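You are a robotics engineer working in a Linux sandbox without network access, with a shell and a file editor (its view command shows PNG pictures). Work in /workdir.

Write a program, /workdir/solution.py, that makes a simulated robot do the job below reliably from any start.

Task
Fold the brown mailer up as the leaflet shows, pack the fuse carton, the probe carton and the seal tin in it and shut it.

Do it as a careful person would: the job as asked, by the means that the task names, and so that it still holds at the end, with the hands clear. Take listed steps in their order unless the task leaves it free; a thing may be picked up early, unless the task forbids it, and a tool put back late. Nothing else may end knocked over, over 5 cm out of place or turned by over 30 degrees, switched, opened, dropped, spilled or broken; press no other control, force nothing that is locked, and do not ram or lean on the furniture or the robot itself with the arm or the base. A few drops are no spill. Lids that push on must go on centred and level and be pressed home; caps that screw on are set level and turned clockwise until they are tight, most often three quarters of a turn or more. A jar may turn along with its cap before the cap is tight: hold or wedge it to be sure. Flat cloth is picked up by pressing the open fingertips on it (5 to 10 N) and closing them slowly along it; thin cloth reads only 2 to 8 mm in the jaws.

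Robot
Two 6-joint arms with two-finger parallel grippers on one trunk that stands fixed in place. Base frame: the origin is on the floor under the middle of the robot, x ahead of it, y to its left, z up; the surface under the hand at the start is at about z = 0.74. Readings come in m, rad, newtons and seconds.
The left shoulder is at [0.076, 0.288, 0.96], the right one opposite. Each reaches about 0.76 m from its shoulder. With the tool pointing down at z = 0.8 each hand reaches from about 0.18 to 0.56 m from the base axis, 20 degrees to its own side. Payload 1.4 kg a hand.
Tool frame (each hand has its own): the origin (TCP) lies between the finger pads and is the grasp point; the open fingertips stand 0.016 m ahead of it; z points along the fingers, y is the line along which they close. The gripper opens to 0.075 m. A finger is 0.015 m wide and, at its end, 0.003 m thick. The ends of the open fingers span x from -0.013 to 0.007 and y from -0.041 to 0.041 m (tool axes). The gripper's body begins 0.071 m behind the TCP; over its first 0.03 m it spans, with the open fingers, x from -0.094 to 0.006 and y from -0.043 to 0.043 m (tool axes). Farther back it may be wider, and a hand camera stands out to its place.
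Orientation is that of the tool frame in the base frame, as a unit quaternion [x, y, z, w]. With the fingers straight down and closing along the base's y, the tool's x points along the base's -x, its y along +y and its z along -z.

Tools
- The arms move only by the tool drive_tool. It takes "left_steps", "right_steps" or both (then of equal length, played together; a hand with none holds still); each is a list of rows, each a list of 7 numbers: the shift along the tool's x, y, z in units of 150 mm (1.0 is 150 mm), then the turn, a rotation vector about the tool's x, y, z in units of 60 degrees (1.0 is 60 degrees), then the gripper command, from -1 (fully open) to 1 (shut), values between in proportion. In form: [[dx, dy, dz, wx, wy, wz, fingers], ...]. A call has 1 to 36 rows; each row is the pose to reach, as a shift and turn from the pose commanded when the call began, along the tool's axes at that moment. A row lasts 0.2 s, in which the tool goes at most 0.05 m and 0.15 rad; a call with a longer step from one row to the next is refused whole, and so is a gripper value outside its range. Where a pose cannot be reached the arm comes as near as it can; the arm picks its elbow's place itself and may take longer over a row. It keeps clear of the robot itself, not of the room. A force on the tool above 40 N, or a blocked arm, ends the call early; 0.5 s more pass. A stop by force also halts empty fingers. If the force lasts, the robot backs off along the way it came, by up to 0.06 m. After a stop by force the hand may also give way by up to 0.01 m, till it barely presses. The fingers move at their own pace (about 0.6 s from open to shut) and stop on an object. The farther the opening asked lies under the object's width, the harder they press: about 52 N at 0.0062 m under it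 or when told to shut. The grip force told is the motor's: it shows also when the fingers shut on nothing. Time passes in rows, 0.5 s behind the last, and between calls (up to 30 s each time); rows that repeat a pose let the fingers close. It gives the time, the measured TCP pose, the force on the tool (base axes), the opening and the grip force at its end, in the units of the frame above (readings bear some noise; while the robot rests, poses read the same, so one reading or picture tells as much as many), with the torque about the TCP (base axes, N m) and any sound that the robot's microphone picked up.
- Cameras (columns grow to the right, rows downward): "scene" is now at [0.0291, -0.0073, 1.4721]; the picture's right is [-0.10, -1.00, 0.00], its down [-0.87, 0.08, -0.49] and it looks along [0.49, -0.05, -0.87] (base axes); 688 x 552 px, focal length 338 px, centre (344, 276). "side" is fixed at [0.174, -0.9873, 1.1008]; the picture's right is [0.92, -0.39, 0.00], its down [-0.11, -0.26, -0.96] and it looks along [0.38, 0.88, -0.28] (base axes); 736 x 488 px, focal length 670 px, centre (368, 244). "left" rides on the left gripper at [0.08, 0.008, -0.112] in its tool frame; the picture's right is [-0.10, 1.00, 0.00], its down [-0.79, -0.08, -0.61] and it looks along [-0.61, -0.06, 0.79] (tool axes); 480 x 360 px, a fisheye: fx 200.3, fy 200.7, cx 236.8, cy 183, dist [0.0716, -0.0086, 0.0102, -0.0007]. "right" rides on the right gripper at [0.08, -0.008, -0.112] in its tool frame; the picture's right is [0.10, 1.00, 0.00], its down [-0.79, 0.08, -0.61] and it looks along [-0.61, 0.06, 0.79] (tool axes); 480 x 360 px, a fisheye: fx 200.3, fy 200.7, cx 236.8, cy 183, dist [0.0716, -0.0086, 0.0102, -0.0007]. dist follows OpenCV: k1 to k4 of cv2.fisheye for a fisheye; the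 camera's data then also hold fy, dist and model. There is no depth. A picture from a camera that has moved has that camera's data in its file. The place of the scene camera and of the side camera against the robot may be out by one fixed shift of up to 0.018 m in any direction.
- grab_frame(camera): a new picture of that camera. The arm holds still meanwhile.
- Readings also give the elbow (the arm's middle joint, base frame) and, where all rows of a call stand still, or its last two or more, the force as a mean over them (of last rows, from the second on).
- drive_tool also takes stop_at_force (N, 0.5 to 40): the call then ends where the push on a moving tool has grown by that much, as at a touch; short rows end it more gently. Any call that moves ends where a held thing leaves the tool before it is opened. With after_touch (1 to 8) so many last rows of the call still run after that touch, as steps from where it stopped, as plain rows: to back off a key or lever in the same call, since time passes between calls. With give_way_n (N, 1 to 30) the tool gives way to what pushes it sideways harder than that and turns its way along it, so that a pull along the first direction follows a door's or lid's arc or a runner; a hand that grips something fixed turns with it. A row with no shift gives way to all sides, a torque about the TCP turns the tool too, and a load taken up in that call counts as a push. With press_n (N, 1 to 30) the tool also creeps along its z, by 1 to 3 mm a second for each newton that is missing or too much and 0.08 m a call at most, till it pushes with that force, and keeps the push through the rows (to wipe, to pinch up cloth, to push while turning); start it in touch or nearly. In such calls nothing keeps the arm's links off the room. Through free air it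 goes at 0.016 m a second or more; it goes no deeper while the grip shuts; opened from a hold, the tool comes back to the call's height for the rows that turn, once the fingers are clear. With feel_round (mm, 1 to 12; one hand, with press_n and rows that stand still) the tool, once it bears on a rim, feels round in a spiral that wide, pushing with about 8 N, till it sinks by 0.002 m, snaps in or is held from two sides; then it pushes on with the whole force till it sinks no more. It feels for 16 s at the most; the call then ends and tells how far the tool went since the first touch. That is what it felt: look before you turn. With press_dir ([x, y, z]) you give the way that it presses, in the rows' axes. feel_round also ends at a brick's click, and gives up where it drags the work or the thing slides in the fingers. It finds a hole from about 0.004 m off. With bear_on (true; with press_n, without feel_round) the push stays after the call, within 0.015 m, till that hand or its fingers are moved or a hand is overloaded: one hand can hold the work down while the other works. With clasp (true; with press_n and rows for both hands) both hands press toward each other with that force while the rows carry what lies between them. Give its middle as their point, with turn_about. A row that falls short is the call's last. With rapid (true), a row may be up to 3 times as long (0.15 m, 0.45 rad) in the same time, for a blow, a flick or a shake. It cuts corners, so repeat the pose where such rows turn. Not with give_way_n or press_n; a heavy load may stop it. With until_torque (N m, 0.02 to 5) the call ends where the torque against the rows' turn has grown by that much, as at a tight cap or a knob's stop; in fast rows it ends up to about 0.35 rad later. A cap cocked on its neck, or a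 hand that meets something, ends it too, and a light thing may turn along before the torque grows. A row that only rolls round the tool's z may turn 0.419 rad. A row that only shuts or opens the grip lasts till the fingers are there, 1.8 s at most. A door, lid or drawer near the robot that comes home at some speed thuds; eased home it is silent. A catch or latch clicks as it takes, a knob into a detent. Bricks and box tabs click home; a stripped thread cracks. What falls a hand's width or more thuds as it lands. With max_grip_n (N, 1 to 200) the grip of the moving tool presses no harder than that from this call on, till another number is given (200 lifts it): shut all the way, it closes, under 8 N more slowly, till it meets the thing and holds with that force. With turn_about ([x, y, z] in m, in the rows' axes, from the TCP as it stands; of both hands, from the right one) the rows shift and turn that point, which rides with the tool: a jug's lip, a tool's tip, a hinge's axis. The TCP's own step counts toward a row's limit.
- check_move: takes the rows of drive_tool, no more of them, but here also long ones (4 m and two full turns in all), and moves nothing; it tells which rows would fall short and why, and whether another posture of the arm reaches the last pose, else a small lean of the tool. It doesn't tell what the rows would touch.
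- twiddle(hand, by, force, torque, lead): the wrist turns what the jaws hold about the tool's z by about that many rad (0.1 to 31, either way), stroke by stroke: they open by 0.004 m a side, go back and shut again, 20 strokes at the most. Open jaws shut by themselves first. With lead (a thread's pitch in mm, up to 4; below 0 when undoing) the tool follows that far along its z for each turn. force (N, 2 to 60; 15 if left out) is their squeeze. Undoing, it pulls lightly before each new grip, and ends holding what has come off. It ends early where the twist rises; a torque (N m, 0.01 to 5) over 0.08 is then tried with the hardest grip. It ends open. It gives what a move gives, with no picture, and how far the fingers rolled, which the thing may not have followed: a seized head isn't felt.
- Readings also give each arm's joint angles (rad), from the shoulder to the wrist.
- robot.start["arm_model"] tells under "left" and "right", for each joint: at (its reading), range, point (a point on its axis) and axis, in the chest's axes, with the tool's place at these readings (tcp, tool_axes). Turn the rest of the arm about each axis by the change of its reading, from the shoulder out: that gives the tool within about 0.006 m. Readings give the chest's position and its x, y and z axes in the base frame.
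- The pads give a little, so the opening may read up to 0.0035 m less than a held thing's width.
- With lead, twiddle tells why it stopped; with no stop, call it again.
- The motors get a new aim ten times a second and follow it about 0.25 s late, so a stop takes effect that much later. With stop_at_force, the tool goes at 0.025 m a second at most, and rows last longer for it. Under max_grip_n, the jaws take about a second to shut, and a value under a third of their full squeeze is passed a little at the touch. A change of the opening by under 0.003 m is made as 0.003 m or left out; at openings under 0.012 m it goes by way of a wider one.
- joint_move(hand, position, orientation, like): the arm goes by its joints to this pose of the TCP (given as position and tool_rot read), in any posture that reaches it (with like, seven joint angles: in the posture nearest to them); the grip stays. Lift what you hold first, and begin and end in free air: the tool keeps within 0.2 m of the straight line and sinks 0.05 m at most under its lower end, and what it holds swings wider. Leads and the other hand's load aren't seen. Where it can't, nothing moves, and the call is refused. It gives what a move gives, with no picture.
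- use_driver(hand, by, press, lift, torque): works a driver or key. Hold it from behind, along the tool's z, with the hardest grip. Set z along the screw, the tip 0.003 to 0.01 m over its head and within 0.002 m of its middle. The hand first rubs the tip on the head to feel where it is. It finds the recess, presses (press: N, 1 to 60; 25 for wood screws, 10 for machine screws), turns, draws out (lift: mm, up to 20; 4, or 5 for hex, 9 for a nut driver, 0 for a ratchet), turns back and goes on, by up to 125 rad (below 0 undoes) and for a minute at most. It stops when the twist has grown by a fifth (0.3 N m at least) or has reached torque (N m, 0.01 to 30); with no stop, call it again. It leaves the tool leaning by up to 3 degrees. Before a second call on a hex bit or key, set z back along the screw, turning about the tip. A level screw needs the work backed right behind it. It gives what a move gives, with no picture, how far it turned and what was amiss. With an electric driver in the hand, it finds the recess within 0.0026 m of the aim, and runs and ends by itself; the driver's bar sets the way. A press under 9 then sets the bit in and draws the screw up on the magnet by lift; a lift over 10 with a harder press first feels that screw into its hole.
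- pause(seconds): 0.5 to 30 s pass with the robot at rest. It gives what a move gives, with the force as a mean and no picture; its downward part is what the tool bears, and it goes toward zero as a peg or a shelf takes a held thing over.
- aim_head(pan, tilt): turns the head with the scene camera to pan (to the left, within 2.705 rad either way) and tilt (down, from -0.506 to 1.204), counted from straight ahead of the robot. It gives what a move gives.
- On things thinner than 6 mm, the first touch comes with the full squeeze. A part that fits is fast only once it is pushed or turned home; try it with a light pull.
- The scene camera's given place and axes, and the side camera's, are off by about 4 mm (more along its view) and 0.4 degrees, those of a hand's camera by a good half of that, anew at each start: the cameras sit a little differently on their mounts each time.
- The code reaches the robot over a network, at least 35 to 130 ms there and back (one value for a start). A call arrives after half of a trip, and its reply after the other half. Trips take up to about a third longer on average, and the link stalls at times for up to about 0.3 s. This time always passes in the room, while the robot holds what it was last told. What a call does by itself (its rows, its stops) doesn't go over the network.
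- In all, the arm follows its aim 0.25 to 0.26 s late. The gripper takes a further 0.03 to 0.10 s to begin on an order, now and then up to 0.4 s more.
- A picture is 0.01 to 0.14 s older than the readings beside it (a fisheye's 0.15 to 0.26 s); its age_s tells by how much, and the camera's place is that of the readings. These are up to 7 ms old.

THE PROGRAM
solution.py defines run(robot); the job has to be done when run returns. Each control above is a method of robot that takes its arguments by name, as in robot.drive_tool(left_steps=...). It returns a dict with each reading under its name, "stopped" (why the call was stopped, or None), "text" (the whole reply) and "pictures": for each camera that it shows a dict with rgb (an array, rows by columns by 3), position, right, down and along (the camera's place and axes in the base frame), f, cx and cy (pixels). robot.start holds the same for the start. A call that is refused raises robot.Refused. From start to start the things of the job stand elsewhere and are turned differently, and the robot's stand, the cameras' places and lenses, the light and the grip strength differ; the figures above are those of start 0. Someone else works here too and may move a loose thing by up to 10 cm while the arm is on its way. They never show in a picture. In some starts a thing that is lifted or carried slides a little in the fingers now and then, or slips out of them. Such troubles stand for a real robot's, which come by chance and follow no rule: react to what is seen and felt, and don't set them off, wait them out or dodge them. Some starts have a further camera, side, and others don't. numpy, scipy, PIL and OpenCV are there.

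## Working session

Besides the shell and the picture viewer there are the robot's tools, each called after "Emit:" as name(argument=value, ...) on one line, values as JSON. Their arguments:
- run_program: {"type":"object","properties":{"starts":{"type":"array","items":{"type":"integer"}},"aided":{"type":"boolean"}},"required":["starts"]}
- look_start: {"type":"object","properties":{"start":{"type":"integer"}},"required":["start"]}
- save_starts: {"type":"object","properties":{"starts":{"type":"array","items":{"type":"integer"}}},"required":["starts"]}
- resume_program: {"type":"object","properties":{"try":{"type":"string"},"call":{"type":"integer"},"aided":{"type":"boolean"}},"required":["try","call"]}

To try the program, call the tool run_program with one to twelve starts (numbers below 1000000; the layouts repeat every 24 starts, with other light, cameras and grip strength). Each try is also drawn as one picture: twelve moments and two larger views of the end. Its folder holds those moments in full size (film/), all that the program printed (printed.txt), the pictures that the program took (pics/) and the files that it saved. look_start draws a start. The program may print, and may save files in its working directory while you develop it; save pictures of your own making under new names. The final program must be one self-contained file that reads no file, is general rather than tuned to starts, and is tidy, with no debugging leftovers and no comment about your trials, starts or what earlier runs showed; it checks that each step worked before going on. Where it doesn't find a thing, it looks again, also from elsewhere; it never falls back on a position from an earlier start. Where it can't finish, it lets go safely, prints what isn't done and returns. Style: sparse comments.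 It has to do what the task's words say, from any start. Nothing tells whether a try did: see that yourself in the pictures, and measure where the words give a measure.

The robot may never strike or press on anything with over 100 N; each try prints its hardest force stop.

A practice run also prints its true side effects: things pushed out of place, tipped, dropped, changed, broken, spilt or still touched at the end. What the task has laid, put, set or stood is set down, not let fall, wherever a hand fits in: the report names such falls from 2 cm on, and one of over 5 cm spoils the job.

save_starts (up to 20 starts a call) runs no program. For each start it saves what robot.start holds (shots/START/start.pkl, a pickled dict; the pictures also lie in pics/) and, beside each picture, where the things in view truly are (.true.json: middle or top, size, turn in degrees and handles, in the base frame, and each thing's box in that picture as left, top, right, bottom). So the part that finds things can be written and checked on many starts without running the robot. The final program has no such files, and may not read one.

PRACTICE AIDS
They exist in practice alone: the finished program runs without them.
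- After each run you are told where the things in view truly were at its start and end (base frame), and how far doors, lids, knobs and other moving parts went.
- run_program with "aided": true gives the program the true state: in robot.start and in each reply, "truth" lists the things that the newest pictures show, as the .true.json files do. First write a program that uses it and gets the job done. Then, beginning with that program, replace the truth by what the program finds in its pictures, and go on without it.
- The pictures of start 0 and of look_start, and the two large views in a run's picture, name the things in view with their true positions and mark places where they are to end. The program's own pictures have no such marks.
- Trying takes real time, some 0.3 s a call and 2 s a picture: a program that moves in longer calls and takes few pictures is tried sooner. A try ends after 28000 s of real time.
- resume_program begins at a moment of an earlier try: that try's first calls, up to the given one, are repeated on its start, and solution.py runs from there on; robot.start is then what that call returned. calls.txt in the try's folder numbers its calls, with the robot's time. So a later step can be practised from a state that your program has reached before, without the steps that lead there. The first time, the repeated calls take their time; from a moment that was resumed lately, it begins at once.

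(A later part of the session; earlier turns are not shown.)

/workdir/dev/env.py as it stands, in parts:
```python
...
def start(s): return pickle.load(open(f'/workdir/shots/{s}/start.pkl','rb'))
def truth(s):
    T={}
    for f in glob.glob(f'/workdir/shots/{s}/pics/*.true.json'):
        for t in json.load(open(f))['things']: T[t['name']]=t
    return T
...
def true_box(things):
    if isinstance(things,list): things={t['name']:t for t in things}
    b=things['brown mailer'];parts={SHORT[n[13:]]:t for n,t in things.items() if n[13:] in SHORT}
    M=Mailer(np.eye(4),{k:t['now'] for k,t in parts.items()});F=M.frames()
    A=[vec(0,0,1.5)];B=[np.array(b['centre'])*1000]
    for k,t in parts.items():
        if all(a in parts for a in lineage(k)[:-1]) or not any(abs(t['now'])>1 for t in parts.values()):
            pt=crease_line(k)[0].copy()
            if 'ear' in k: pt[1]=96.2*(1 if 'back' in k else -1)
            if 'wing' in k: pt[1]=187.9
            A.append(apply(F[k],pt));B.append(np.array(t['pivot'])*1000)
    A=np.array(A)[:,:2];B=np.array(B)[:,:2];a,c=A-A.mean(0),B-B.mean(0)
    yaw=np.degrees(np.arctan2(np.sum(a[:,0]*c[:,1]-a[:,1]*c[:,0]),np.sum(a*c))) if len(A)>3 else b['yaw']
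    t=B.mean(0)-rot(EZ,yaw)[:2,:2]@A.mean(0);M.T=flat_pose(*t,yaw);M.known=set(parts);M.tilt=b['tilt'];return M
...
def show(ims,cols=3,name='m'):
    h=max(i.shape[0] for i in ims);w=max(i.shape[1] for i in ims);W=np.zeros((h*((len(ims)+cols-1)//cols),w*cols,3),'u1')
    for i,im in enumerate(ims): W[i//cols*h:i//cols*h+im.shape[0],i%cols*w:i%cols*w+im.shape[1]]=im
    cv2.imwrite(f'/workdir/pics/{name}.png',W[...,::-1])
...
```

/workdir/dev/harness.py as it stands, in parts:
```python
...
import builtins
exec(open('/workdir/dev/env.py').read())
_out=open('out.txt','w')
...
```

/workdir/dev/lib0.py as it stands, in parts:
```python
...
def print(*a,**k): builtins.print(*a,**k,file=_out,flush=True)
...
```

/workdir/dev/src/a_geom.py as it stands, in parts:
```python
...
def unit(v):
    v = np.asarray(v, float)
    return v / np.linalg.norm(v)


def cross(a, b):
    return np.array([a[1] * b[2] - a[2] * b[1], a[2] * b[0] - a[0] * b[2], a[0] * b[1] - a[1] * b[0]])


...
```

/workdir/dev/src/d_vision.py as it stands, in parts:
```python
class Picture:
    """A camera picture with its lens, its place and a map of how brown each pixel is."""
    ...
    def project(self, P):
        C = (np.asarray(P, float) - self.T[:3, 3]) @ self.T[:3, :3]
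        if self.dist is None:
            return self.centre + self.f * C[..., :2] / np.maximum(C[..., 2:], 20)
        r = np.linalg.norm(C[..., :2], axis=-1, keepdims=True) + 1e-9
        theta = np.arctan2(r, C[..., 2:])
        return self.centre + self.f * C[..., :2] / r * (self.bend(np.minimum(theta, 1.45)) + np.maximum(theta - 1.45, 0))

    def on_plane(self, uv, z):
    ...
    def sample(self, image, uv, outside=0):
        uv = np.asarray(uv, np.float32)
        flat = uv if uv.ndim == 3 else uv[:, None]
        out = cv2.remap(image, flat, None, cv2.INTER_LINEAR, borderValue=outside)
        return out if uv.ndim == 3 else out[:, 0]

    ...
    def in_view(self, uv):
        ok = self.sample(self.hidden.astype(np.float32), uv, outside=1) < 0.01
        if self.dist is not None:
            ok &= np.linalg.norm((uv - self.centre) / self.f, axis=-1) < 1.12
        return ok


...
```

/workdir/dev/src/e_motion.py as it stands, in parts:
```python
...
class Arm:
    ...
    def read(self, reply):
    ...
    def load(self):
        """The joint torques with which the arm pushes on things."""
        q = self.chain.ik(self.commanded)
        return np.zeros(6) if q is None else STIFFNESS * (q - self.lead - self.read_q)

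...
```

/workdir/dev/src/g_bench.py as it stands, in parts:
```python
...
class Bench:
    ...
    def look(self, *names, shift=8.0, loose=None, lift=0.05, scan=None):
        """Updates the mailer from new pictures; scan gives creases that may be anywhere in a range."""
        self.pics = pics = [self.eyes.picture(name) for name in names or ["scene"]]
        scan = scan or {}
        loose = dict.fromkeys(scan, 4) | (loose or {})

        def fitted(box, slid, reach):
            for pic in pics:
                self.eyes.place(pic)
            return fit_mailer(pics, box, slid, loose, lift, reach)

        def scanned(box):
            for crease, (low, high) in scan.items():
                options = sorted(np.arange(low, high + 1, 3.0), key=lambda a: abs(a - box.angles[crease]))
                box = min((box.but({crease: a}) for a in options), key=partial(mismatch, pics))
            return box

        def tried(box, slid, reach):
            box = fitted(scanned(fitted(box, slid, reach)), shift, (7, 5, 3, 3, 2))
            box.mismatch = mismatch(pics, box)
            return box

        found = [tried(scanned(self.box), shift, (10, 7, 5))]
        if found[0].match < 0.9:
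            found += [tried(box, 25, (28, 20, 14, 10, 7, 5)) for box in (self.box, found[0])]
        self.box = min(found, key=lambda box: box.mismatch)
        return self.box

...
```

```bash
cd /workdir/dev; cat src/h_fold.py src/j_close.py
```

```text
LIMIT = 140.0
PALM_EDGE = (3, 0, -58)


def finger(place, R, inward, width, toward, force=(0, 0, 0)):
    """The aim that puts the inner edge of the open gripper's outer fingertip at a place."""
    corner = -2.5 + 8.5 * np.tanh(6 * R[:, 0] @ toward)
    return aim_at(place, R, width, (corner, -np.sign(R[:, 1] @ inward) * width / 2, 16), force)


def rolled(m):
    return {name + SIDE[m]: 90.0 for name in ("outer", "top", "inner", "front_ear", "back_ear")}


class Folder(Bench):
    """The ways of holding, lifting and folding the card.

    A stance gives the hand's heading, its lean from the vertical and the side of its camera, in the mailer's
    frame; mirror is -1 where the mailer's left and right are to be swapped."""

    def axes(self, mirror, *stances):
        def way(angle):
            return self.box.dir(mirror * cosd(angle), sind(angle))

        return [pointing(way(heading), lean, way(camera)) for heading, lean, camera in stances]

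    def hold(self, arm, x, y, keys, force, *shapes):
        """Presses the card onto the bench at a place, clear of the shapes that the mailer is to take."""
        place = self.box.at(x, y, 2 * HALF)
        aim, = self.stroke(arm, [(lambda R: fingertip(place, R, -EZ), self.around(arm, *shapes))], keys, want=5)
        self.approach(arm, aim, 30 * unit(EZ - aim.T[:3, 2]))
        self.move(arm, aim, aim.but(force=-force * EZ), speed=40)

    def brace(self, arm, push):
        """Lets the other hand, if it holds the card down, lean against a push that this one is to make."""
        holder = self.rig.other(arm)
        if holder.aim.force[2] < -5:
            self.move(holder, holder.aim.but(force=holder.aim.force * EZ - 0.4 * push * (1, 1, 0)))

    def pry(self, arm, panel, edge, angles, push, keys):
        """Lifts a lying panel by friction: a fingertip bears on its edge and takes it up until its creases give."""
        flat = self.box
        inward = -flat.dir(*PANELS[panel][2])
        stations = []
        for t in np.linspace(0, 1, 7) ** 1.3:
            box = flat.but({k: flat.angles[k] + t * (a - flat.angles[k]) for k, a in angles.items()})
            F = box.frames()[panel]
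            force = push * min(1, 1.75 - 1.25 * t) * (-F[:3, :3] @ vec(*PANELS[panel][2], 0) + 0.25 * min(1, 2.5 * t) * F[:3, 2])
            stations.append((partial(finger, apply(F, (*edge, 0.5)), inward=inward, width=45, toward=-EZ, force=force),
                             self.around(arm, box, touched=[name for k in angles for name in offspring(k)])))
        way = self.stroke(arm, stations, keys, freedom=(0, 0.5, 0))
        first = way[0].but(force=-3 * EZ)
        self.approach(arm, first.shifted(-7 * inward), 25 * EZ)
        self.move(arm, first.shifted(-7 * inward), speed=20)
        self.brace(arm, push * inward)
        self.move(arm, first.shifted(4 * inward), first.shifted(4 * inward).but(force=4.5 * inward - 3 * EZ), speed=20)
        self.note("pry in", arm)
        miss = arm.spot() - first.spot()
        if miss @ inward < 9:
            way = [aim.shifted(miss) for aim in way]
            self.move(arm, way[0].but(force=way[0].force - 2 * EZ), *way[1:], speed=40)
            self.note("pry up", arm)
        off = arm.aim.but(force=(0, 0, 0))
        self.move(arm, off, off.shifted(-12 * unit(arm.aim.force) + 4 * EZ), speed=50)
        self.brace(arm, np.zeros(3))
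        self.box = flat.but({k: max(flat.angles[k], 0.5 * (a - 18)) for k, a in angles.items()})

    def resistance(self, box, crease, panel, spot):
        """The push on a panel that keeps its crease folded as in box."""
        point, axis = crease_line(crease)
        frames = box.frames()
        normal, F = frames[panel][:3, 2], frames[crease]
        lever = cross(apply(frames[panel], (*spot, 0)) - apply(F, point), normal) @ (F[:3, :3] @ axis)
        strain = np.clip((box.angles[crease] - self.box.angles[crease]) / 28, 0, 1)
        return strain * (0.45 + 0.011 * box.angles[crease]) * crease_length(crease) / max(lever, 40) * normal

    def sweep_way(self, arm, crease, panel, spot, angles, keys, bent=None):
        """Aims for the shut fingertips that push a panel round its crease through the given angles."""
        stations = []
        for a in angles:
            box = self.box.but({crease: a} | (bent or {}))
            F, force = box.frames()[panel], self.resistance(box, crease, panel, spot)
            stations.append((partial(fingertip, apply(F, (*spot, 0)), toward=F[:3, 2], force=force),
                             self.around(arm, box, touched=offspring(crease))))
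        return self.stroke(arm, stations, keys)

    def crease(self, arm, crease, panel, spot, keys, dwell, end=LIMIT, bent=None, drag=0.0):
        """Folds a panel as far as it goes and keeps it there, so that it springs back to about upright."""
        angles = np.linspace(self.box.angles[crease] - 6, end, 12)
        way = self.sweep_way(arm, crease, panel, spot, angles, keys, bent)
        way = [aim.but(force=aim.force - drag * np.linalg.norm(aim.force) * EZ) for aim in way]
        out = unit(way[0].spot() - way[1].spot()) - way[0].T[:3, 2]
        self.approach(arm, way[0], 22 * unit(out * (1, 1, 0) + max(out[2], 0) * EZ))
        self.fold_along(arm, way, angles, crease, dwell)

    def fold_along(self, arm, way, angles, crease, dwell):
        if np.linalg.norm(way[-1].force) > 4:
            self.brace(arm, way[-4].force)
        self.move(arm, *way, way[-1].but(force=1.2 * way[-1].force), speed=60)
        self.note("creased", arm)
        for seconds in np.diff(np.r_[np.arange(0, dwell, 30), dwell]):
            self.rig.take(self.robot.pause(seconds=float(seconds)))
        rest = 0.6 * angles[-1] - 8 + 0.9 * np.sqrt(dwell)
        back = [aim.but(force=aim.force * max(a - rest, 0) / (angles[-1] - rest))
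                for aim, a in zip(way, angles) if a > rest - 22]
        self.move(arm, *back[::-1], speed=80)
        self.box = self.box.but({crease: rest})
        self.withdraw(arm)

    def get_under(self, arm, crease, panel, spot, angles, keys, bent=None):
        """Slips the open gripper's outer finger under a raised edge; gives the aims that take it round a crease."""
        inward, stations = -self.box.dir(*PANELS[panel][2]), []
        for a in angles:
            share = min(1, (a - angles[0]) / 25)
            box = self.box.but({crease: a} | {k: self.box.angles[k] * (1 - share) + b * share for k, b in (bent or {}).items()})
            F = box.frames()[panel]
            place, force = apply(F, (*spot, 0 if stations else -10)), self.resistance(box, crease, panel, spot)
            place[2] = max(place[2], BENCH + 4)
            stations.append((partial(finger, place, inward=inward, width=36, toward=F[:3, 2] - EZ, force=force),
                             self.around(arm, box, touched=offspring(crease))))
        way = self.stroke(arm, stations, keys, freedom=(0.5, 0.5, 0.5))
        outside = way[0].shifted(-26 * inward + 2 * EZ)
        self.approach(arm, outside, 25 * EZ - 10 * inward)
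        self.move(arm, outside, way[0], speed=30)
        self.note("under", arm)
        return way

    def right_wall(self, arm, m, wall, keys):
        """Takes an ear in the jaws and draws its wall upright by it."""
        ear, side = wall + "_ear" + SIDE[m], 1 if wall == "back" else -1
        stations = []
        for a in np.linspace(self.box.angles[wall], 94, 4):
            box = self.box.but({wall: a, ear: 90})
            force = -side * box.dir(0, 0.08 * max(a - 70, 0))
            stations.append((partial(aim_at, box.on(ear, m * 128, side * 108, HALF), width=0.0, point=(-3, 0, 8), force=force),
                             self.around(arm, box, touched=[ear, "front_ear" + SIDE[m], "back_ear" + SIDE[m]])))
        way = self.stroke(arm, stations, keys, 8, (0.5, 0.5, 0.1))
        self.approach(arm, way[0].but(width=36.0), 35 * EZ)
        self.grip(arm, 15)
        self.move(arm, *way[1:], speed=25, still=3)
        self.note("righted", arm)
        self.box = self.box.but({wall: 81, ear: 88})
        self.move(arm, arm.aim.but(force=(0, 0, 0)), still=0)
        self.let_go(arm, 30.0)
        self.withdraw(arm, 45 * EZ)

    def leaning(self, m, inward, rearward):
        """Axes for a hand at a side wall, its fingers tilted toward the middle and toward the lid."""
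        return axes(self.box.dir(-m * np.tan(np.radians(inward)), np.tan(np.radians(rearward)), -1), self.box.dir(0, -1))

    def side_shape(self, arm, m, rise, first, second):
        """The inner wall's frame with a side folded so, and the things around the hand then."""
        outer, top, inner, *ears = rolled(m)
        box = self.box.but({outer: rise, top: first, inner: second} | {k: max(rise, self.box.angles[k]) for k in ears})
        return box.frames()[inner], self.around(arm, box, touched=rolled(m))

    def break_top(self, arm, m):
        """Pushes a raised side close above its top crease, so that this one gives before the inner wall's does."""
        up, first, second = (self.box.angles[k] for k in list(rolled(m))[:3])
        course = [(rise, first + 2 * t, second + 2 * t, t) for rise, t in zip(np.linspace(up - 12, 88, 5), np.linspace(0, 2.5, 5))]
        course += [(90, fold, second + 12, 7.5) for fold in np.linspace(first + 22, 100, 4)]
        stations = []
        for *shape, push in course:
            F, things = self.side_shape(arm, m, *shape)
            force = push * (F[:3, 2] if sum(shape) < 170 else self.box.dir(-0.15 * m, 0, -1.1))
            stations.append((partial(fingertip, apply(F, (m * (INNER_X + 16), -8, 0)), toward=F[:3, 2], force=force), things))
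        way = self.stroke(arm, stations, [self.leaning(m, *tilts) for tilts in ((58, 28), (48, 33), (20, 33))])
        self.approach(arm, way[0], self.box.dir(m * 25, 0, 5))
        self.move(arm, *way[:6], speed=40, still=3)
        self.note("top loaded", arm)
        self.move(arm, *way[6:], speed=40, still=8)
        self.note("top broken", arm)
        off = way[-1].but(force=(0, 0, 0))
        self.move(arm, off, off.shifted(self.box.dir(m * 25, 0, 35)), off.shifted(self.box.dir(m * 75, 0, 60)))
        self.box = self.box.but(dict(zip(rolled(m), (48, 50, second))))

    def roll_way(self, arm, m):
        """Aims with which the inner finger rolls a side's inner wall over the ears while the outer one backs the wall."""
        up, first, second = (self.box.angles[k] for k in list(rolled(m))[:3])
        course = [(up - 9, first - 3, second - 3)] + [(up + t * (88 - up), first + 20 * t, second + 12 * t) for t in np.linspace(0, 1, 4)]
        for fold in np.linspace(first + second + 32, 180, 7)[1:]:
            top = np.interp(fold, (first + second + 32, 160, 180), (first + 20, 90, 64))
            course.append((90, top, fold - top))

        def straddle(place, backing, force, R):
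            across = R[:, 1] * np.sign(R[:, 1] @ self.box.dir(m, 0))
            width = np.clip(((backing - place) @ across).max(), 0, OPEN)
            return finger(place, R, self.box.dir(m, 0), width, -EZ, force)

        stations, keys = [], []
        for rise, top, inner in course:
            (F, things), turn = self.side_shape(arm, m, rise, top, inner), rise + top + inner
            place = apply(F, (m * (INNER_X + np.interp(turn, (195, 270), (50, 42))), -8, 0))
            wall, clear = self.box.but({"outer" + SIDE[m]: rise}), np.interp(turn, (150, 180, 240), (90, 16, 0))
            backing = [wall.on("outer" + SIDE[m], m * (FLOOR_X + h), -8, -clear) for h in (min(place[2] - BENCH, WALL), WALL + 1)]
            force = np.interp(rise - up, (0, 30), (0, 1)) * np.interp(turn, (115, 200), (1.5, 3)) * F[:3, 2]
            stations.append((partial(straddle, place, np.array(backing), force if turn < 180 else force * EZ), things))
            keys.append(self.leaning(m, np.interp(turn, (55, 143, 210, 270), (53, 27, 3, -5)), 34))
        return self.stroke(arm, stations, keys[::5], freedom=(0.3, 0.5, 0.2))

    def roll_in(self, arm, m):
        """Rolls a side's inner wall over the ears; tells whether the jaws have ended astride the wall."""
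        way = self.roll_way(arm, m)
        self.approach(arm, way[0], 25 * unit(way[0].spot() - way[1].spot() + 5 * EZ))
        for part, tag in ((way[:5], "half"), (way[5:9], "more"), (way[9:], "rolled")):
            done = self.move(arm, *part, speed=40, still=2)
            self.note(tag, arm)
            if not done:
                return False
        return True

    def astride(self, arm, wall, width, force=0.0, lift=0.0):
        """The aim for jaws astride the front wall (0) or a rolled side (1 or -1), with the palm on its top."""
        if wall:
            place, heading = (wall * (100.5 - np.clip(width, 10, 18) / 2), -22), (0, 1)
        else:
            place, heading = (-arm.side * 55, -FLOOR_Y), (arm.side, 0)
        way = self.box.dir(*heading)
        return aim_at(self.box.at(*place, WALL + 4 + lift), pointing(way, 38, -way), width, PALM_EDGE, -force * EZ)

    def hold_wall(self, arm, wall, goal=None):
        """Takes a wall in the jaws, slides the mailer to a pose if one is given, and presses it on the bench."""
        above = self.astride(arm, wall, 36.0)
        self.approach(arm, above, 55 * EZ - 30 * above.T[:3, 2])
        self.move(arm, self.astride(arm, wall, 0.0, 0, 3), still=5, max_grip_n=25)
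        if goal is not None:
            way = []
            for T in swing(self.box.T, goal):
                self.box = self.box.but(T=T)
                way.append(self.astride(arm, wall, 0.0, 0, 3))
            self.move(arm, *way, speed=70)
        self.move(arm, self.astride(arm, wall, 0.0, 13), speed=30, still=2)

    def leave_wall(self, arm, wall):
        here = Aim(arm.T, 0.0, point=PALM_EDGE)
        self.move(arm, here, here.shifted(4 * EZ).but(width=36.0), max_grip_n=200, still=2)
        self.withdraw(arm, 55 * EZ - 30 * here.T[:3, 2])

    def seat(self, arm, m):
        """With the jaws astride a rolled side, presses its top with the palm and shuts them till the tabs drop in."""
        clicks = self.rig.clicks
        self.move(arm, self.astride(arm, m, 18.0, 0, 10), self.astride(arm, m, 18.0), speed=30)
        self.note("astride", arm)
        for press, squeeze in ((18, 8), (24, 14), (10, 25)):
            self.move(arm, self.astride(arm, m, 18.0, press), speed=30, still=2, max_grip_n=200)
            self.note("palm on", arm)
            self.move(arm, self.astride(arm, m, 0.0, press), speed=30, still=8, max_grip_n=squeeze)
            self.note("shut", arm)
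            self.move(arm, self.astride(arm, m, 0.0, 26), speed=30, still=3)
            self.note("pressed", arm)
            if self.rig.clicks >= clicks + 2:
                break
        self.leave_wall(arm, m)
        self.box = self.box.but(rolled(m))
        return self.rig.clicks > clicks

    def hold_ears(self, arm, m, stance, out=44.0, force=11.0):
        """Lays a finger across each ear of one side and draws them down and together, which rights both walls."""
        edge = np.interp(out, (36, 58), (125.5, 113))
        R, way = self.axes(-m, stance)[0], []
        for t in np.linspace(0, 1, 4):
            box = self.box.but({wall: self.box.angles[wall] * (1 - t) + 93 * t for wall in ("front", "back")})
            a, b = (box.on(wall + "_ear" + SIDE[m], m * (EAR_X + out), side * edge, HALF) for wall, side in (("front", -1), ("back", 1)))
            way.append(aim_at((a + b) / 2, R, min((b - a) @ box.dir(0, 1) - 7, OPEN), (6, 0, 0), -(0.6 + 0.4 * t) * force * EZ))
        self.approach(arm, way[0], 30 * EZ)
        self.move(arm, way[0].but(force=(0, 0, 0)), way[0], speed=20)
        self.note("on ears", arm)
        self.move(arm, *way[1:], speed=8, still=3)
        self.note("ears held", arm)
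        self.box = box.but({"front": 90, "back": 90})

    def grip(self, arm, force):
        self.rig.move({arm: [arm.aim.but(width=0.0)]}, speed=50, still=6, max_grip_n=force)

    def let_go(self, arm, width):
        self.rig.move({arm: [arm.aim.but(width=width)]}, speed=50, still=2, max_grip_n=200)

    def lead_by_tuck(self, arm, goal):
        """Takes the upright tuck flap in the jaws and slides the mailer to a pose by it."""
        m = arm.side
        hand = pose((-m * 62, 292, HALF), axes(vec(m * sind(57), -cosd(57), 0), vec(-m * cosd(57), -sind(57), 0)))
        boxes = [self.box.but(T=T) for T in swing(self.box.T, goal)]
        way = [Aim(box.frames()["tuck"] @ hand, 0.0) for box in boxes]
        self.approach(arm, way[0].but(width=50.0), -55 * way[0].T[:3, 2])
        self.grip(arm, 20)
        self.move(arm, *way[1:], speed=90)
        self.box = boxes[-1]
        self.let_go(arm, 50.0)
        self.withdraw(arm, -55 * arm.aim.T[:3, 2])

    def note(self, *words):
        pass


class Closer(Folder):
    """The ways of folding the lid's flaps and shutting it."""

    def fold_wing(self, arm, m, keys):
        """Folds a wing nearly onto the lid, so that it springs back to a right angle."""
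        wing, angles = "wing" + SIDE[m], np.linspace(self.box.angles["wing" + SIDE[m]] - 10, 163, 14)
        stations = []
        for a in angles:
            box = self.box.but({wing: a, "lid": self.box.angles["lid"] + np.interp(a, (0, 25, 90, 150), (0, 10, 3, -3))})
            F, force = box.frames()[wing], self.resistance(box, wing, wing, (m * 132, 190))
            stations.append((partial(fingertip, apply(F, (m * 132, 190, 0)), toward=F[:3, 2], force=force),
                             self.around(arm, box, touched=[wing])))
        way = self.stroke(arm, stations, keys)
        self.approach(arm, way[0], 30 * unit(unit(way[0].spot() - way[1].spot()) - way[0].T[:3, 2]))
        self.move(arm, *way[:4], speed=50)
        self.note("wing broken", arm)
        self.move(arm, *way[4:8], speed=50)
        self.note("wing square", arm)
        self.move(arm, *way[8:], way[-1].but(force=1.2 * way[-1].force), speed=50)
        self.rig.take(self.robot.pause(seconds=8.0))
        self.note("wing creased", arm)
        back = [aim.but(force=aim.force * max(a - 95, 0) / 70) for aim, a in zip(way, angles) if a > 65]
        self.move(arm, *back[::-1], speed=80)
        self.box = self.box.but({wing: 93})
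        self.withdraw(arm)

    def fold_tuck(self, arm, keys):
        """Presses the tuck flap's edge toward the lid's crease, which folds the flap and leaves the lid standing."""
        x, start, stations = -arm.side * 25, self.box.angles["tuck"], []
        for a in np.linspace(start, 106, 10):
            box = self.box.but({"tuck": a})
            place = box.on("tuck", x, TUCK_END - 1)
            force = min(4.5, 2 + (a - start) / 6) * unit(box.on("lid", x, LID_Y) - place)
            stations.append((partial(fingertip, place, toward=-EZ, force=force), self.around(arm, box, touched=["tuck"])))
        way = self.stroke(arm, stations, keys, freedom=(1, 0.2, 0.2))
        self.approach(arm, way[0], 25 * EZ)
        self.move(arm, *way[:4], speed=40)
        self.note("tuck bent", arm)
        self.move(arm, *way[4:], speed=40, still=5)
        self.note("tuck creased", arm)
        self.move(arm, *[aim.but(force=aim.force * share) for aim, share in zip(way[:4:-1], (1, 0.6, 0.3, 0, 0))], speed=50)
        self.box = self.box.but({"tuck": 60})
        self.withdraw(arm, 45 * EZ)

    def lower_lid(self, arm, keys, end, force=0.0):
        """Presses on the corner between lid and tuck flap, steeply enough that the mailer doesn't slide."""
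        x, start, stations = -arm.side * 15, self.box.angles["lid"], []
        for a in np.linspace(start, end, 10):
            box = self.box.but({"lid": a})
            place = box.on("lid", x, TUCK_Y) + 9 * max(cosd(a + box.angles["tuck"]), 0) * EZ
            lean = np.interp(a, (20, 70), (15, 0))
            push = min(6, (90 + 8 * min(a - start, 20)) / (120 * sind(a + lean)))
            stations.append((partial(fingertip, place, toward=-EZ, force=push * box.dir(0, -sind(lean), -cosd(lean))),
                             self.around(arm, box, touched=offspring("lid"))))
        way = self.stroke(arm, stations, keys, freedom=(1, 0.3, 0.3))
        self.approach(arm, way[0], 25 * EZ)
        self.move(arm, *way[:4], speed=40)
        self.note("lid going", arm)
        self.move(arm, *way[4:], way[-1].but(force=way[-1].force - force * EZ), speed=40, still=5)
        self.note("lid down", arm)
        self.box = self.box.but({"lid": 0.6 * end})
        self.move(arm, *[aim.but(force=(0, 0, 0)) for aim in way[:3:-1]], speed=50)
        self.withdraw(arm, 40 * EZ)

    def back_up(self, arm, keys):
        """Lays the fingers against the back wall, just under the lid's crease."""
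        place, forward = self.box.at(-arm.side * 8, FLOOR_Y + 3, WALL - 6), self.box.dir(0, -1)
        aim, = self.stroke(arm, [(lambda R: fingertip(place, R, forward), self.around(arm, touched=["back", "lid"]))], keys)
        self.approach(arm, aim, 30 * unit(-forward - aim.T[:3, 2]))
        self.move(arm, aim, speed=30)

    def tuck_in(self, arm):
        """With the jaws astride the lid's edge, one finger pushes the tuck flap in and the other takes the lid down."""
        lid, tuck = self.box.angles["lid"], self.box.angles["tuck"]
        course = [(lid, tuck - 12)] + [(lid + min(1, 2 * t) * (48 - lid), tuck + t * (113 - tuck)) for t in np.linspace(0, 1, 6)]
        course += [(a, 113) for a in (53, 58, 63, 68)]
        stations, backward = [], self.box.dir(0, 1)
        for a, b in course:
            box = self.box.but({"lid": a, "tuck": b})
            normal, place = box.frames()["tuck"][:3, 2], box.on("tuck", 0, TUCK_Y + 33)
            force = (0.1 * max(b - tuck, 0) + 1.0 * (b > tuck)) * normal + 0.09 * max(a - 48, 0) * box.frames()["lid"][:3, 2]
            stations.append((partial(finger, place, inward=backward, width=41.0, toward=-EZ, force=force),
                             self.around(arm, box, touched=["tuck", "lid"])))
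        keys = [axes(self.box.dir(0.36 * arm.side, slope, -1), self.box.dir(-arm.side, 0)) for slope in (0.4, 0.45, 0.67)]
        way = self.stroke(arm, stations, keys, want=3, freedom=(0.5, 0.2, 0.1))
        self.approach(arm, way[0], 25 * EZ)
        backer = self.rig.other(arm)
        braces = [backer.aim.but(force=-0.7 * aim.force * (1, 1, 0)) for aim in way]
        for part, tag in ((slice(0, 4), "tuck going"), (slice(4, 7), "tuck square"), (slice(7, 9), "tuck at wall"), (slice(9, 11), "tuck in")):
            self.rig.move({arm: way[part], backer: braces[part]}, speed=30, still=2)
            self.note(tag, arm)
        off = way[-1].but(force=(0, 0, 0))
        self.rig.move({arm: [off.but(width=60.0), off.shifted(self.box.dir(0, -10, 55)).but(width=60.0)], backer: braces[:1] * 2}, speed=40)
        self.box = self.box.but({"lid": 67, "tuck": 101})

    def press_shut(self, arm, keys, force):
        x, stations = -arm.side * 15, []
        for a in np.linspace(self.box.angles["lid"] - 5, 90, 5):
            box = self.box.but({"lid": a, "tuck": 90 + 0.5 * (90 - a)})
            stations.append((partial(fingertip, box.on("lid", x, TUCK_Y - 18), toward=-EZ, force=-2 * EZ),
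                             self.around(arm, box, touched=offspring("lid") + ["front"])))
        way = self.stroke(arm, stations, keys)
        self.approach(arm, way[0], 30 * EZ)
        self.move(arm, *way, speed=30)
        self.note("lid low", arm)
        self.move(arm, way[-1].but(force=-force * EZ), speed=30, still=10)
        self.note("lid pressed", arm)
        self.box = box
        self.withdraw(arm, 45 * EZ)
```

```bash
cd /workdir/dev; cat > t_starts.py <<'EOF'
exec(open('/workdir/dev/env.py').read())
ims=[]
for s in range(12):
    st=start(s); im=np.array(st['pictures']['scene']['rgb']).copy()
    im=cv2.resize(im,None,fx=.72,fy=.72,interpolation=cv2.INTER_AREA)
    cv2.putText(im,str(s),(5,20),0,.7,(255,255,0),2); ims.append(im)
show(ims,4,'m')
for s in range(24):
    T=truth(s); st=start(s)
    row=f'{s:2d} head {st["head pan, tilt"]} '
    for k in T:
        if not k.startswith('brown mailer:') and not k.startswith('brown mailer ') :
            t=T[k]; row+=f"| {k[:10]} {[round(1000*v) for v in t.get('centre',t.get('top',[]))][:2]} {t.get('yaw')} "
    print(row[:260])
EOF
python3 t_starts.py
```

```text
 0 head [-0.098, 1.058] | brown mail [439, -97] 163.0 | fuse carto [487, 327] -27.0 | probe cart [500, 203] 37.0 | seal tin [513, -433] 132.0 
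 1 head [-0.007, 0.935] | brown mail [402, -114] 134.0 | fuse carto [393, 317] -30.0 | probe cart [301, 219] 100.0 | seal tin [355, -422] -98.0 
 2 head [0.223, 1.049] | brown mail [345, 52] -113.0 | fuse carto [290, 382] 177.0 | probe cart [638, 242] 138.0 | seal tin [507, -222] 138.0 
 3 head [-0.051, 0.93] | brown mail [464, 1] -130.0 | fuse carto [451, 272] 155.0 | probe cart [626, 303] 82.0 | seal tin [497, -430] 77.0 
 4 head [0.312, 1.129] | brown mail [468, 86] -168.0 | fuse carto [368, 311] 111.0 | probe cart [265, 300] -173.0 | seal tin [284, -147] 82.0 
 5 head [-0.175, 1.115] | brown mail [320, -70] -81.0 | fuse carto [407, 237] 41.0 | probe cart [556, 205] -152.0 | seal tin [392, -410] 14.0 
 6 head [-0.072, 1.096] | brown mail [402, -66] -75.0 | fuse carto [464, 174] -93.0 | probe cart [489, 390] -74.0 | seal tin [359, -390] -78.0 
 7 head [0.166, 1.131] | brown mail [367, 39] 37.0 | fuse carto [343, 433] -144.0 | probe cart [420, 349] 92.0 | seal tin [328, -216] 68.0 
 8 head [-0.042, 1.141] | brown mail [282, -17] -88.0 | fuse carto [285, 321] 32.0 | probe cart [457, 304] 3.0 | seal tin [260, -413] 148.0 
 9 head [0.328, 1.044] | brown mail [401, 232] -126.0 | fuse carto [446, 515] 44.0 | probe cart [246, 407] 86.0 | seal tin [457, -159] -41.0 
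10 head [0.304, 1.04] | brown mail [389, 22] -112.0 | fuse carto [289, 376] 46.0 | probe cart [585, 377] 176.0 | seal tin [393, -280] -73.0 
11 head [-0.131, 1.004] | brown mail [398, -80] -75.0 | fuse carto [554, 248] 60.0 | probe cart [395, 305] -78.0 | seal tin [338, -312] -7.0 
12 head [-0.162, 1.068] | brown mail [514, -94] 140.0 | fuse carto [332, 157] -5.0 | probe cart [373, 347] -31.0 | seal tin [367, -457] -140.0 
13 head [0.211, 1.082] | brown mail [486, 99] 144.0 | fuse carto [412, 351] -171.0 | probe cart [362, 468] 24.0 | seal tin [219, -217] 145.0 
14 head [0.075, 0.93] | brown mail [510, 25] 178.0 | fuse carto [505, 334] -112.0 | probe cart [366, 347] -9.0 | seal tin [377, -382] -16.0 
15 head [0.302, 1.147] | brown mail [393, 13] -17.0 | fuse carto [236, 221] -16.0 | probe cart [251, 372] -53.0 | seal tin [330, -198] 59.0 
16 head [0.375, 1.105] | brown mail [573, 111] 76.0 | fuse carto [421, 519] 156.0 | probe cart [295, 364] -131.0 | seal tin [283, -132] -11.0 
17 head [0.223, 1.087] | brown mail [452, 217] -37.0 | fuse carto [317, 481] -105.0 | probe cart [538, 551] 40.0 | seal tin [442, -254] -171.0 
18 head [0.349, 1.114] | brown mail [391, 224] -150.0 | fuse carto [268, 389] -55.0 | probe cart [345, 532] 27.0 | seal tin [313, -204] -101.0 
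19 head [0.038, 1.159] | brown mail [278, 3] -75.0 | fuse carto [453, 321] -14.0 | probe cart [348, 258] -158.0 | seal tin [326, -331] 102.0 
20 head [0.012, 0.977] | brown mail [504, 62] 139.0 | fuse carto [356, 361] -115.0 | probe cart [655, 267] -76.0 | seal tin [575, -431] 88.0 
21 head [-0.096, 1.073] | brown mail [424, -88] -49.0 | fuse carto [378, 264] -20.0 | probe cart [447, 333] 4.0 | seal tin [378, -396] 39.0 
22 head [0.077, 1.047] | brown mail [491, 52] 28.0 | fuse carto [459, 489] -75.0 | probe cart [317, 448] 100.0 | seal tin [406, -345] 101.0 
23 head [-0.03, 1.052] | brown mail [431, 51] 2.0 | fuse carto [232, 382] 14.0 | probe cart [260, 316] -177.0 | seal tin [248, -416] -86.0 
```

View /workdir/pics/m.png

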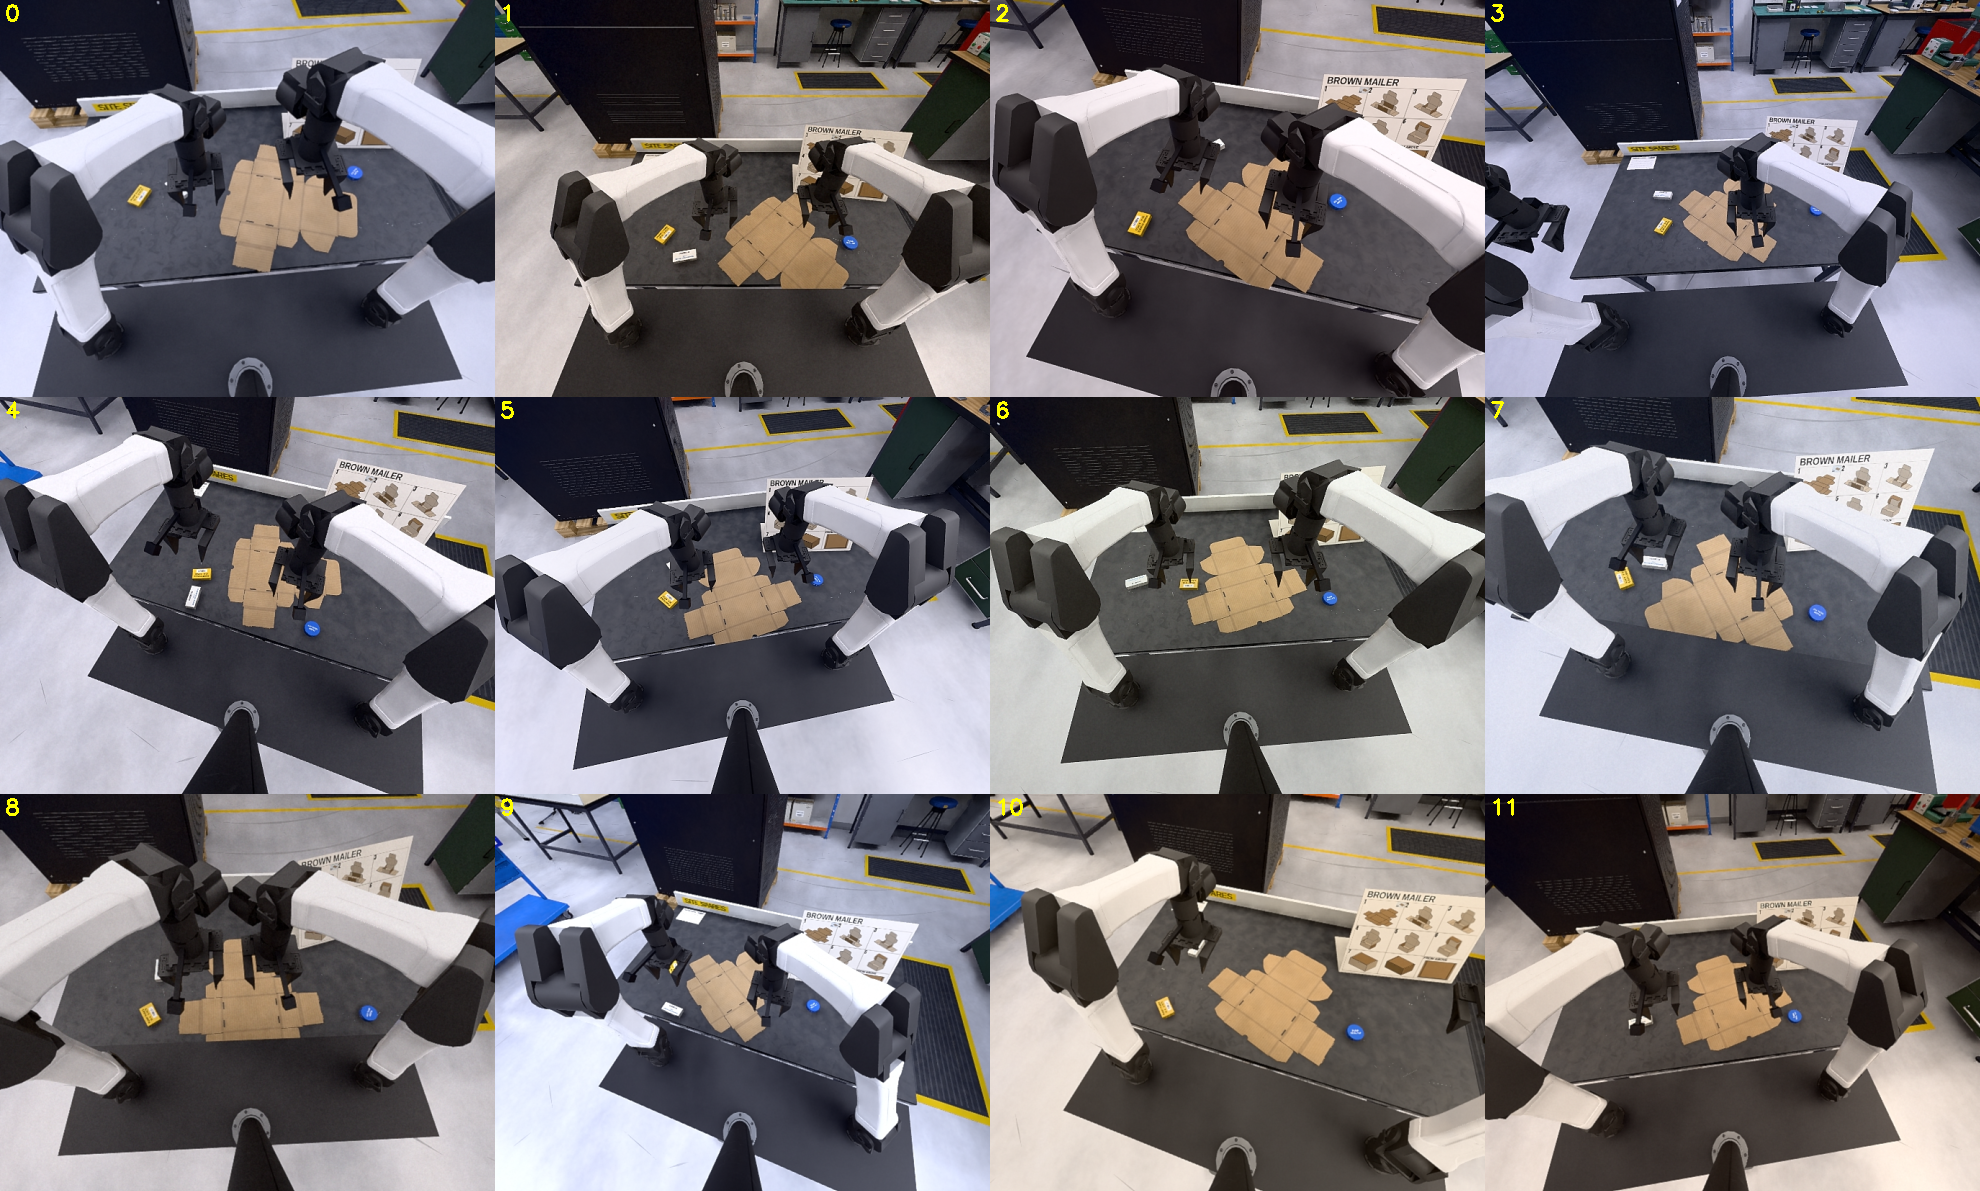

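```bash
cd /workdir/dev; cat > t.py <<'EOF'
exec(open('/workdir/dev/env.py').read())
ims=[]
def crop(s,cam,box,k):
    im=np.array(start(s)['pictures'][cam]['rgb'])[box[1]:box[3],box[0]:box[2]]
    return cv2.resize(im,None,fx=k,fy=k,interpolation=cv2.INTER_CUBIC)
ims.append(crop(10,'scene',(440,110,688,296),2.6))
sides=[s for s in range(24) if 'side' in start(s)['pictures']]
print(sides)
for s in sides[:2]: ims.append(crop(s,'side',(0,0,736,488),.88))
ims.append(crop(3,'scene',(100,150,400,390),2.1))
ims.append(crop(4,'left',(0,0,480,360),1.35))
ims.append(crop(7,'left',(0,0,480,360),1.35))
show(ims,3,'m')
EOF
python3 t.py; grep -h "leaflet\|note\|SITE\|rail" /workdir/runs/047_start23/*.txt | head
```

```text
[0, 1, 2, 3, 4, 5, 6, 7, 8, 9, 10, 11, 12, 13, 14, 15, 16, 17, 18, 19, 20, 21, 22, 23]
```

View /workdir/pics/m.png

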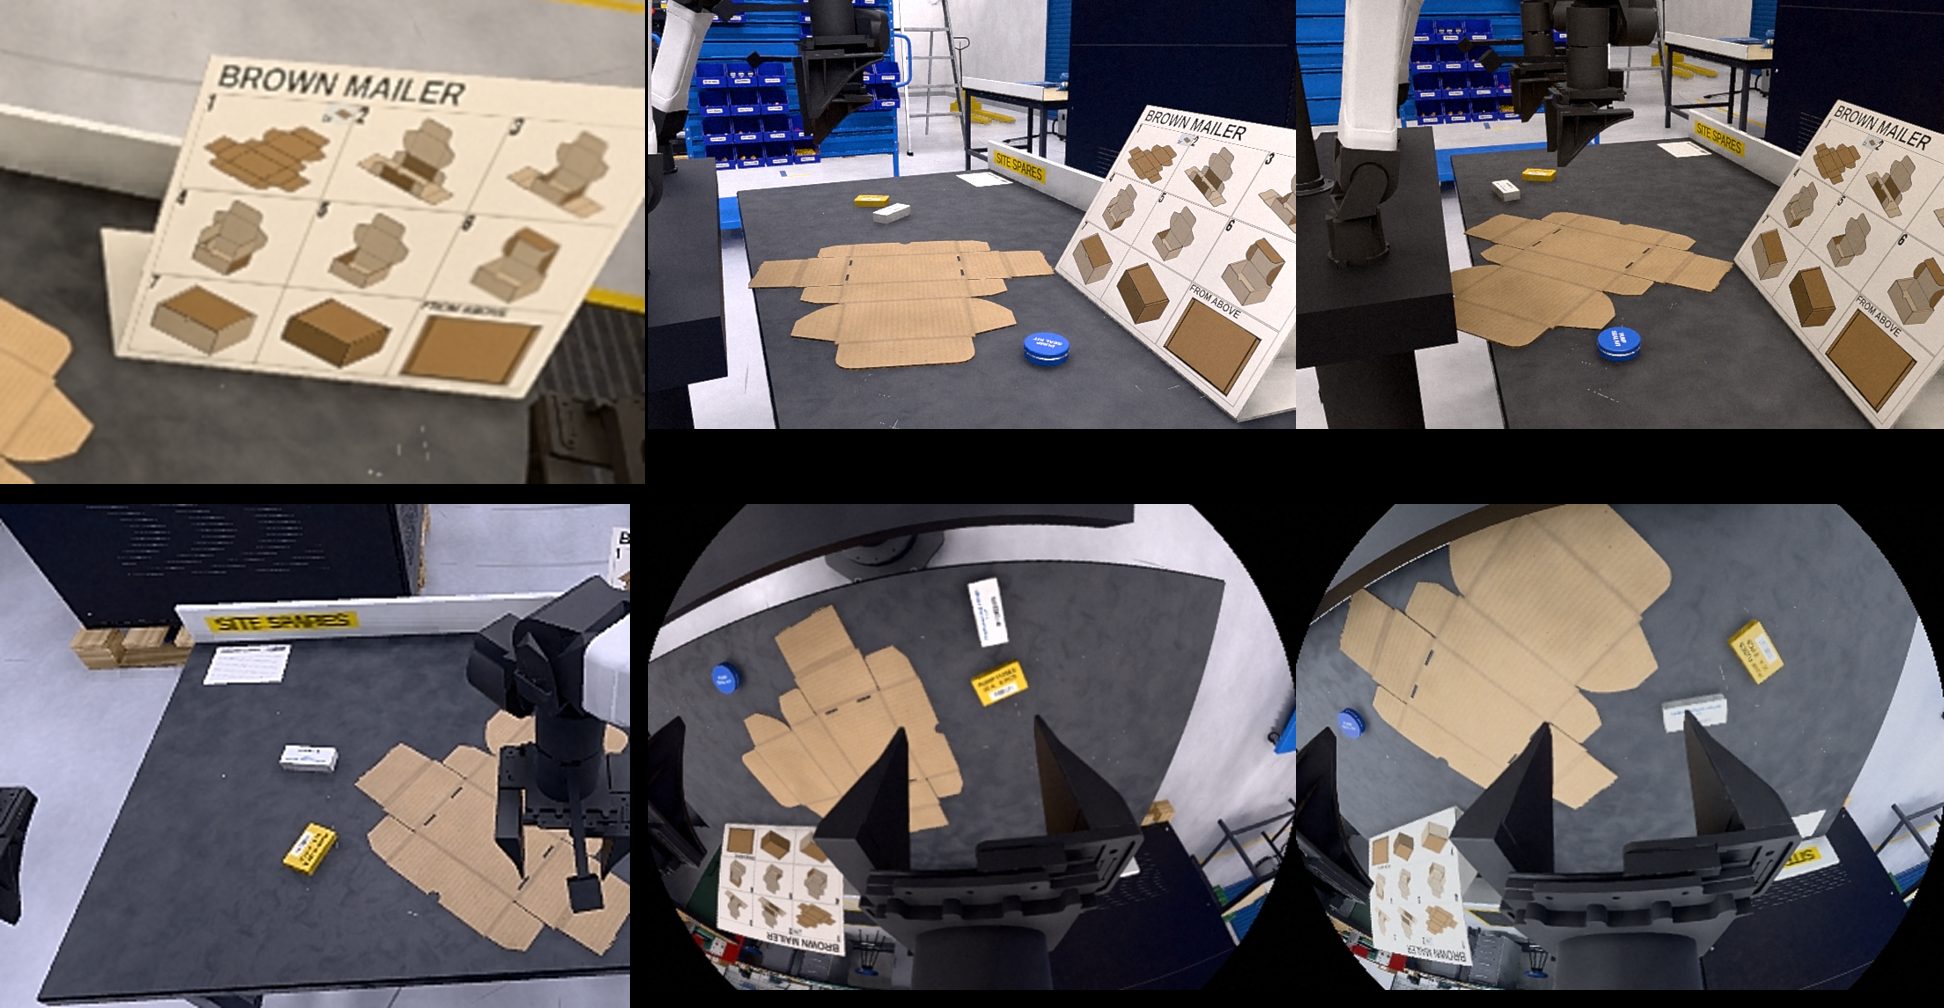

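```bash
cd /workdir/dev; cat > t.py <<'EOF'
exec(open('/workdir/dev/env.py').read())
p=Picture('scene',start(10)['pictures']['scene'])
a,b=p.on_plane(vec(485.4,246.5),740),p.on_plane(vec(641.9,263.1),740);print(a,b,np.linalg.norm(a-b),np.degrees(np.arctan2(*(b-a)[1::-1])), 'foot',p.on_plane(vec(479.3,198),743))
u=unit(b-a);n=cross(EZ,u);c=p.T[:3,3];r=p.on_plane(vec(521.5,131.2),740)-c;t=(a-c)@u/(r@u);P=c+t*r;print(P,(P-a)@n,P[2]-740)
# colour statistics of the items' tops, by camera
import collections
S=collections.defaultdict(list)
for s in range(24):
    st=start(s)
    for cam in('scene','left','right'):
        f=glob.glob(f'/workdir/shots/{s}/pics/*{cam}*.true.json')
        if not f: continue
        pic=Picture(cam,st['pictures'][cam]);grey=pic.colour.mean(2)
        G=np.stack(np.meshgrid(np.arange(320,620,8.),np.arange(-400,500,8.),[740.]),-1).reshape(-1,3);uv=pic.project(G)
        ok=pic.in_view(uv)&(pic.sample(pic.card.astype('f4'),uv)<.01);lev=np.percentile(pic.sample(grey,uv)[ok],65)
        for t in json.load(open(f[0]))['things']:
            if t['name'] in('fuse carton','probe carton','seal tin'):
                l,tp,r,bt=[int(round(v)) for v in t['box']] if 'box' in t else [0]*4
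                if r-l<6 or bt-tp<6: continue
                w=pic.warmth[tp:bt,l:r].ravel();g=grey[tp:bt,l:r].ravel()
                S[t['name'],cam=='scene'].append([lev,np.percentile(g,85),np.percentile(g,85)/lev,np.percentile(w,10),np.percentile(w,90),np.median(w[g>=np.percentile(g,75)])])
        S['card',cam=='scene'].append([lev,np.median(grey[pic.card]),np.median(grey[pic.card])/lev,*np.percentile(pic.warmth[pic.card],(10,90,50))])
np.set_printoptions(precision=2)
for k,v in sorted(S.items()): print(k,len(v),*np.percentile(v,(3,50,97),axis=0),sep='  ')
print(t)
EOF
python3 t.py
```

```text
[ 652.8 -210.6  740. ] [ 725.7 -633.   740. ] 428.6285070767324 -80.20835775726655 foot [ 838.4 -176.1  743. ]
[ 807.3 -184.  1000.2] 156.79302940903662 260.2046455241273Traceback (most recent call last):
  File "/workdir/dev/t.py", line 21, in <module>
    S[t['name'],cam=='scene'].append([lev,np.percentile(g,85),np.percentile(g,85)/lev,np.percentile(w,10),np.percentile(w,90),np.median(w[g>=np.percentile(g,75)])])
                                          ~~~~~~~~~~~~~^^^^^^
    return _quantile_unchecked(
        a, q, axis, out, overwrite_input, method, keepdims, weights)
    return _ureduce(a,
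                    func=_quantile_ureduce_func,
    ...<5 lines>...
                    overwrite_input=overwrite_input,
                    method=method)
    r = func(a, **kwargs)
    result = _quantile(arr,
                       quantiles=q,
    ...<2 lines>...
                       out=out,
                       weights=wgt)
    slices_having_nans = np.isnan(arr[-1, ...])
                                  ~~~^^^^^^^^^
IndexError: index -1 is out of bounds for axis 0 with size 0
```

```bash
cd /workdir/dev; sed -i 's/if r-l<6 or bt-tp<6: continue/l,tp=max(l,0),max(tp,0)\n                if r-l<6 or bt-tp<6 or not grey[tp:bt,l:r].size: continue/' t.py; python3 t.py | tail -10
```

```text
[ 807.3 -184.  1000.2] 156.79302940903662 260.2046455241273
('card', False)  48  [ 64.91 120.53   1.6    0.28   0.45   0.41]  [ 88.52 160.55   1.77   0.36   0.5    0.45]  [116.94 194.41   2.13   0.42   0.6    0.52]
('card', True)  24  [ 66.17 128.26   1.7    0.26   0.49   0.43]  [ 84.22 152.15   1.82   0.29   0.64   0.46]  [ 95.56 166.45   2.11   0.38   0.7    0.49]
('fuse carton', False)  47  [ 64.88 140.     1.59  -0.04   0.77   0.28]  [ 88.53 180.65   2.     0.01   1.22   0.62]  [116.99 206.97   2.31   0.15   1.67   1.22]
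('fuse carton', True)  23  [ 65.84 138.79   1.68  -0.04   0.92   0.34]  [ 84.57 178.64   2.16   0.02   1.19   0.66]  [ 95.85 199.08   2.57   0.29   1.59   0.89]
('probe carton', False)  44  [ 64.78 178.99   1.69  -0.1    0.04  -0.06]  [ 89.13 231.17   2.59  -0.03   0.07   0.01]  [117.15 247.67   3.13   0.01   0.28   0.15]
('probe carton', True)  22  [ 65.5  159.69   1.83  -0.16   0.05  -0.05]  [ 84.22 230.89   2.79  -0.04   0.09   0.  ]  [ 96.15 245.81   3.46   0.01   0.25   0.13]
('seal tin', False)  47  [ 64.88 116.43   1.33  -1.32  -0.12  -1.06]  [ 88.53 143.29   1.58  -1.09  -0.03  -0.83]  [116.99 166.36   1.96  -0.82  -0.    -0.5 ]
('seal tin', True)  23  [ 65.84 122.54   1.5   -1.51  -0.32  -0.95]  [ 83.86 139.52   1.75  -1.29  -0.2   -0.84]  [ 95.85 154.16   1.96  -0.95  -0.06  -0.4 ]
{'name': 'brown mailer right lid wing', 'centre': [0.538, 0.244, 0.741], 'handles': [[0.563, 0.257, 0.741]], 'moves': 'turns', 'axis': [0.03, -1.0, 0.0], 'pivot': [0.512, 0.241, 0.741], 'now': 0.0, 'shut_open': [90.0, 0.0], 'box': [325, 205, 343, 216]}
```

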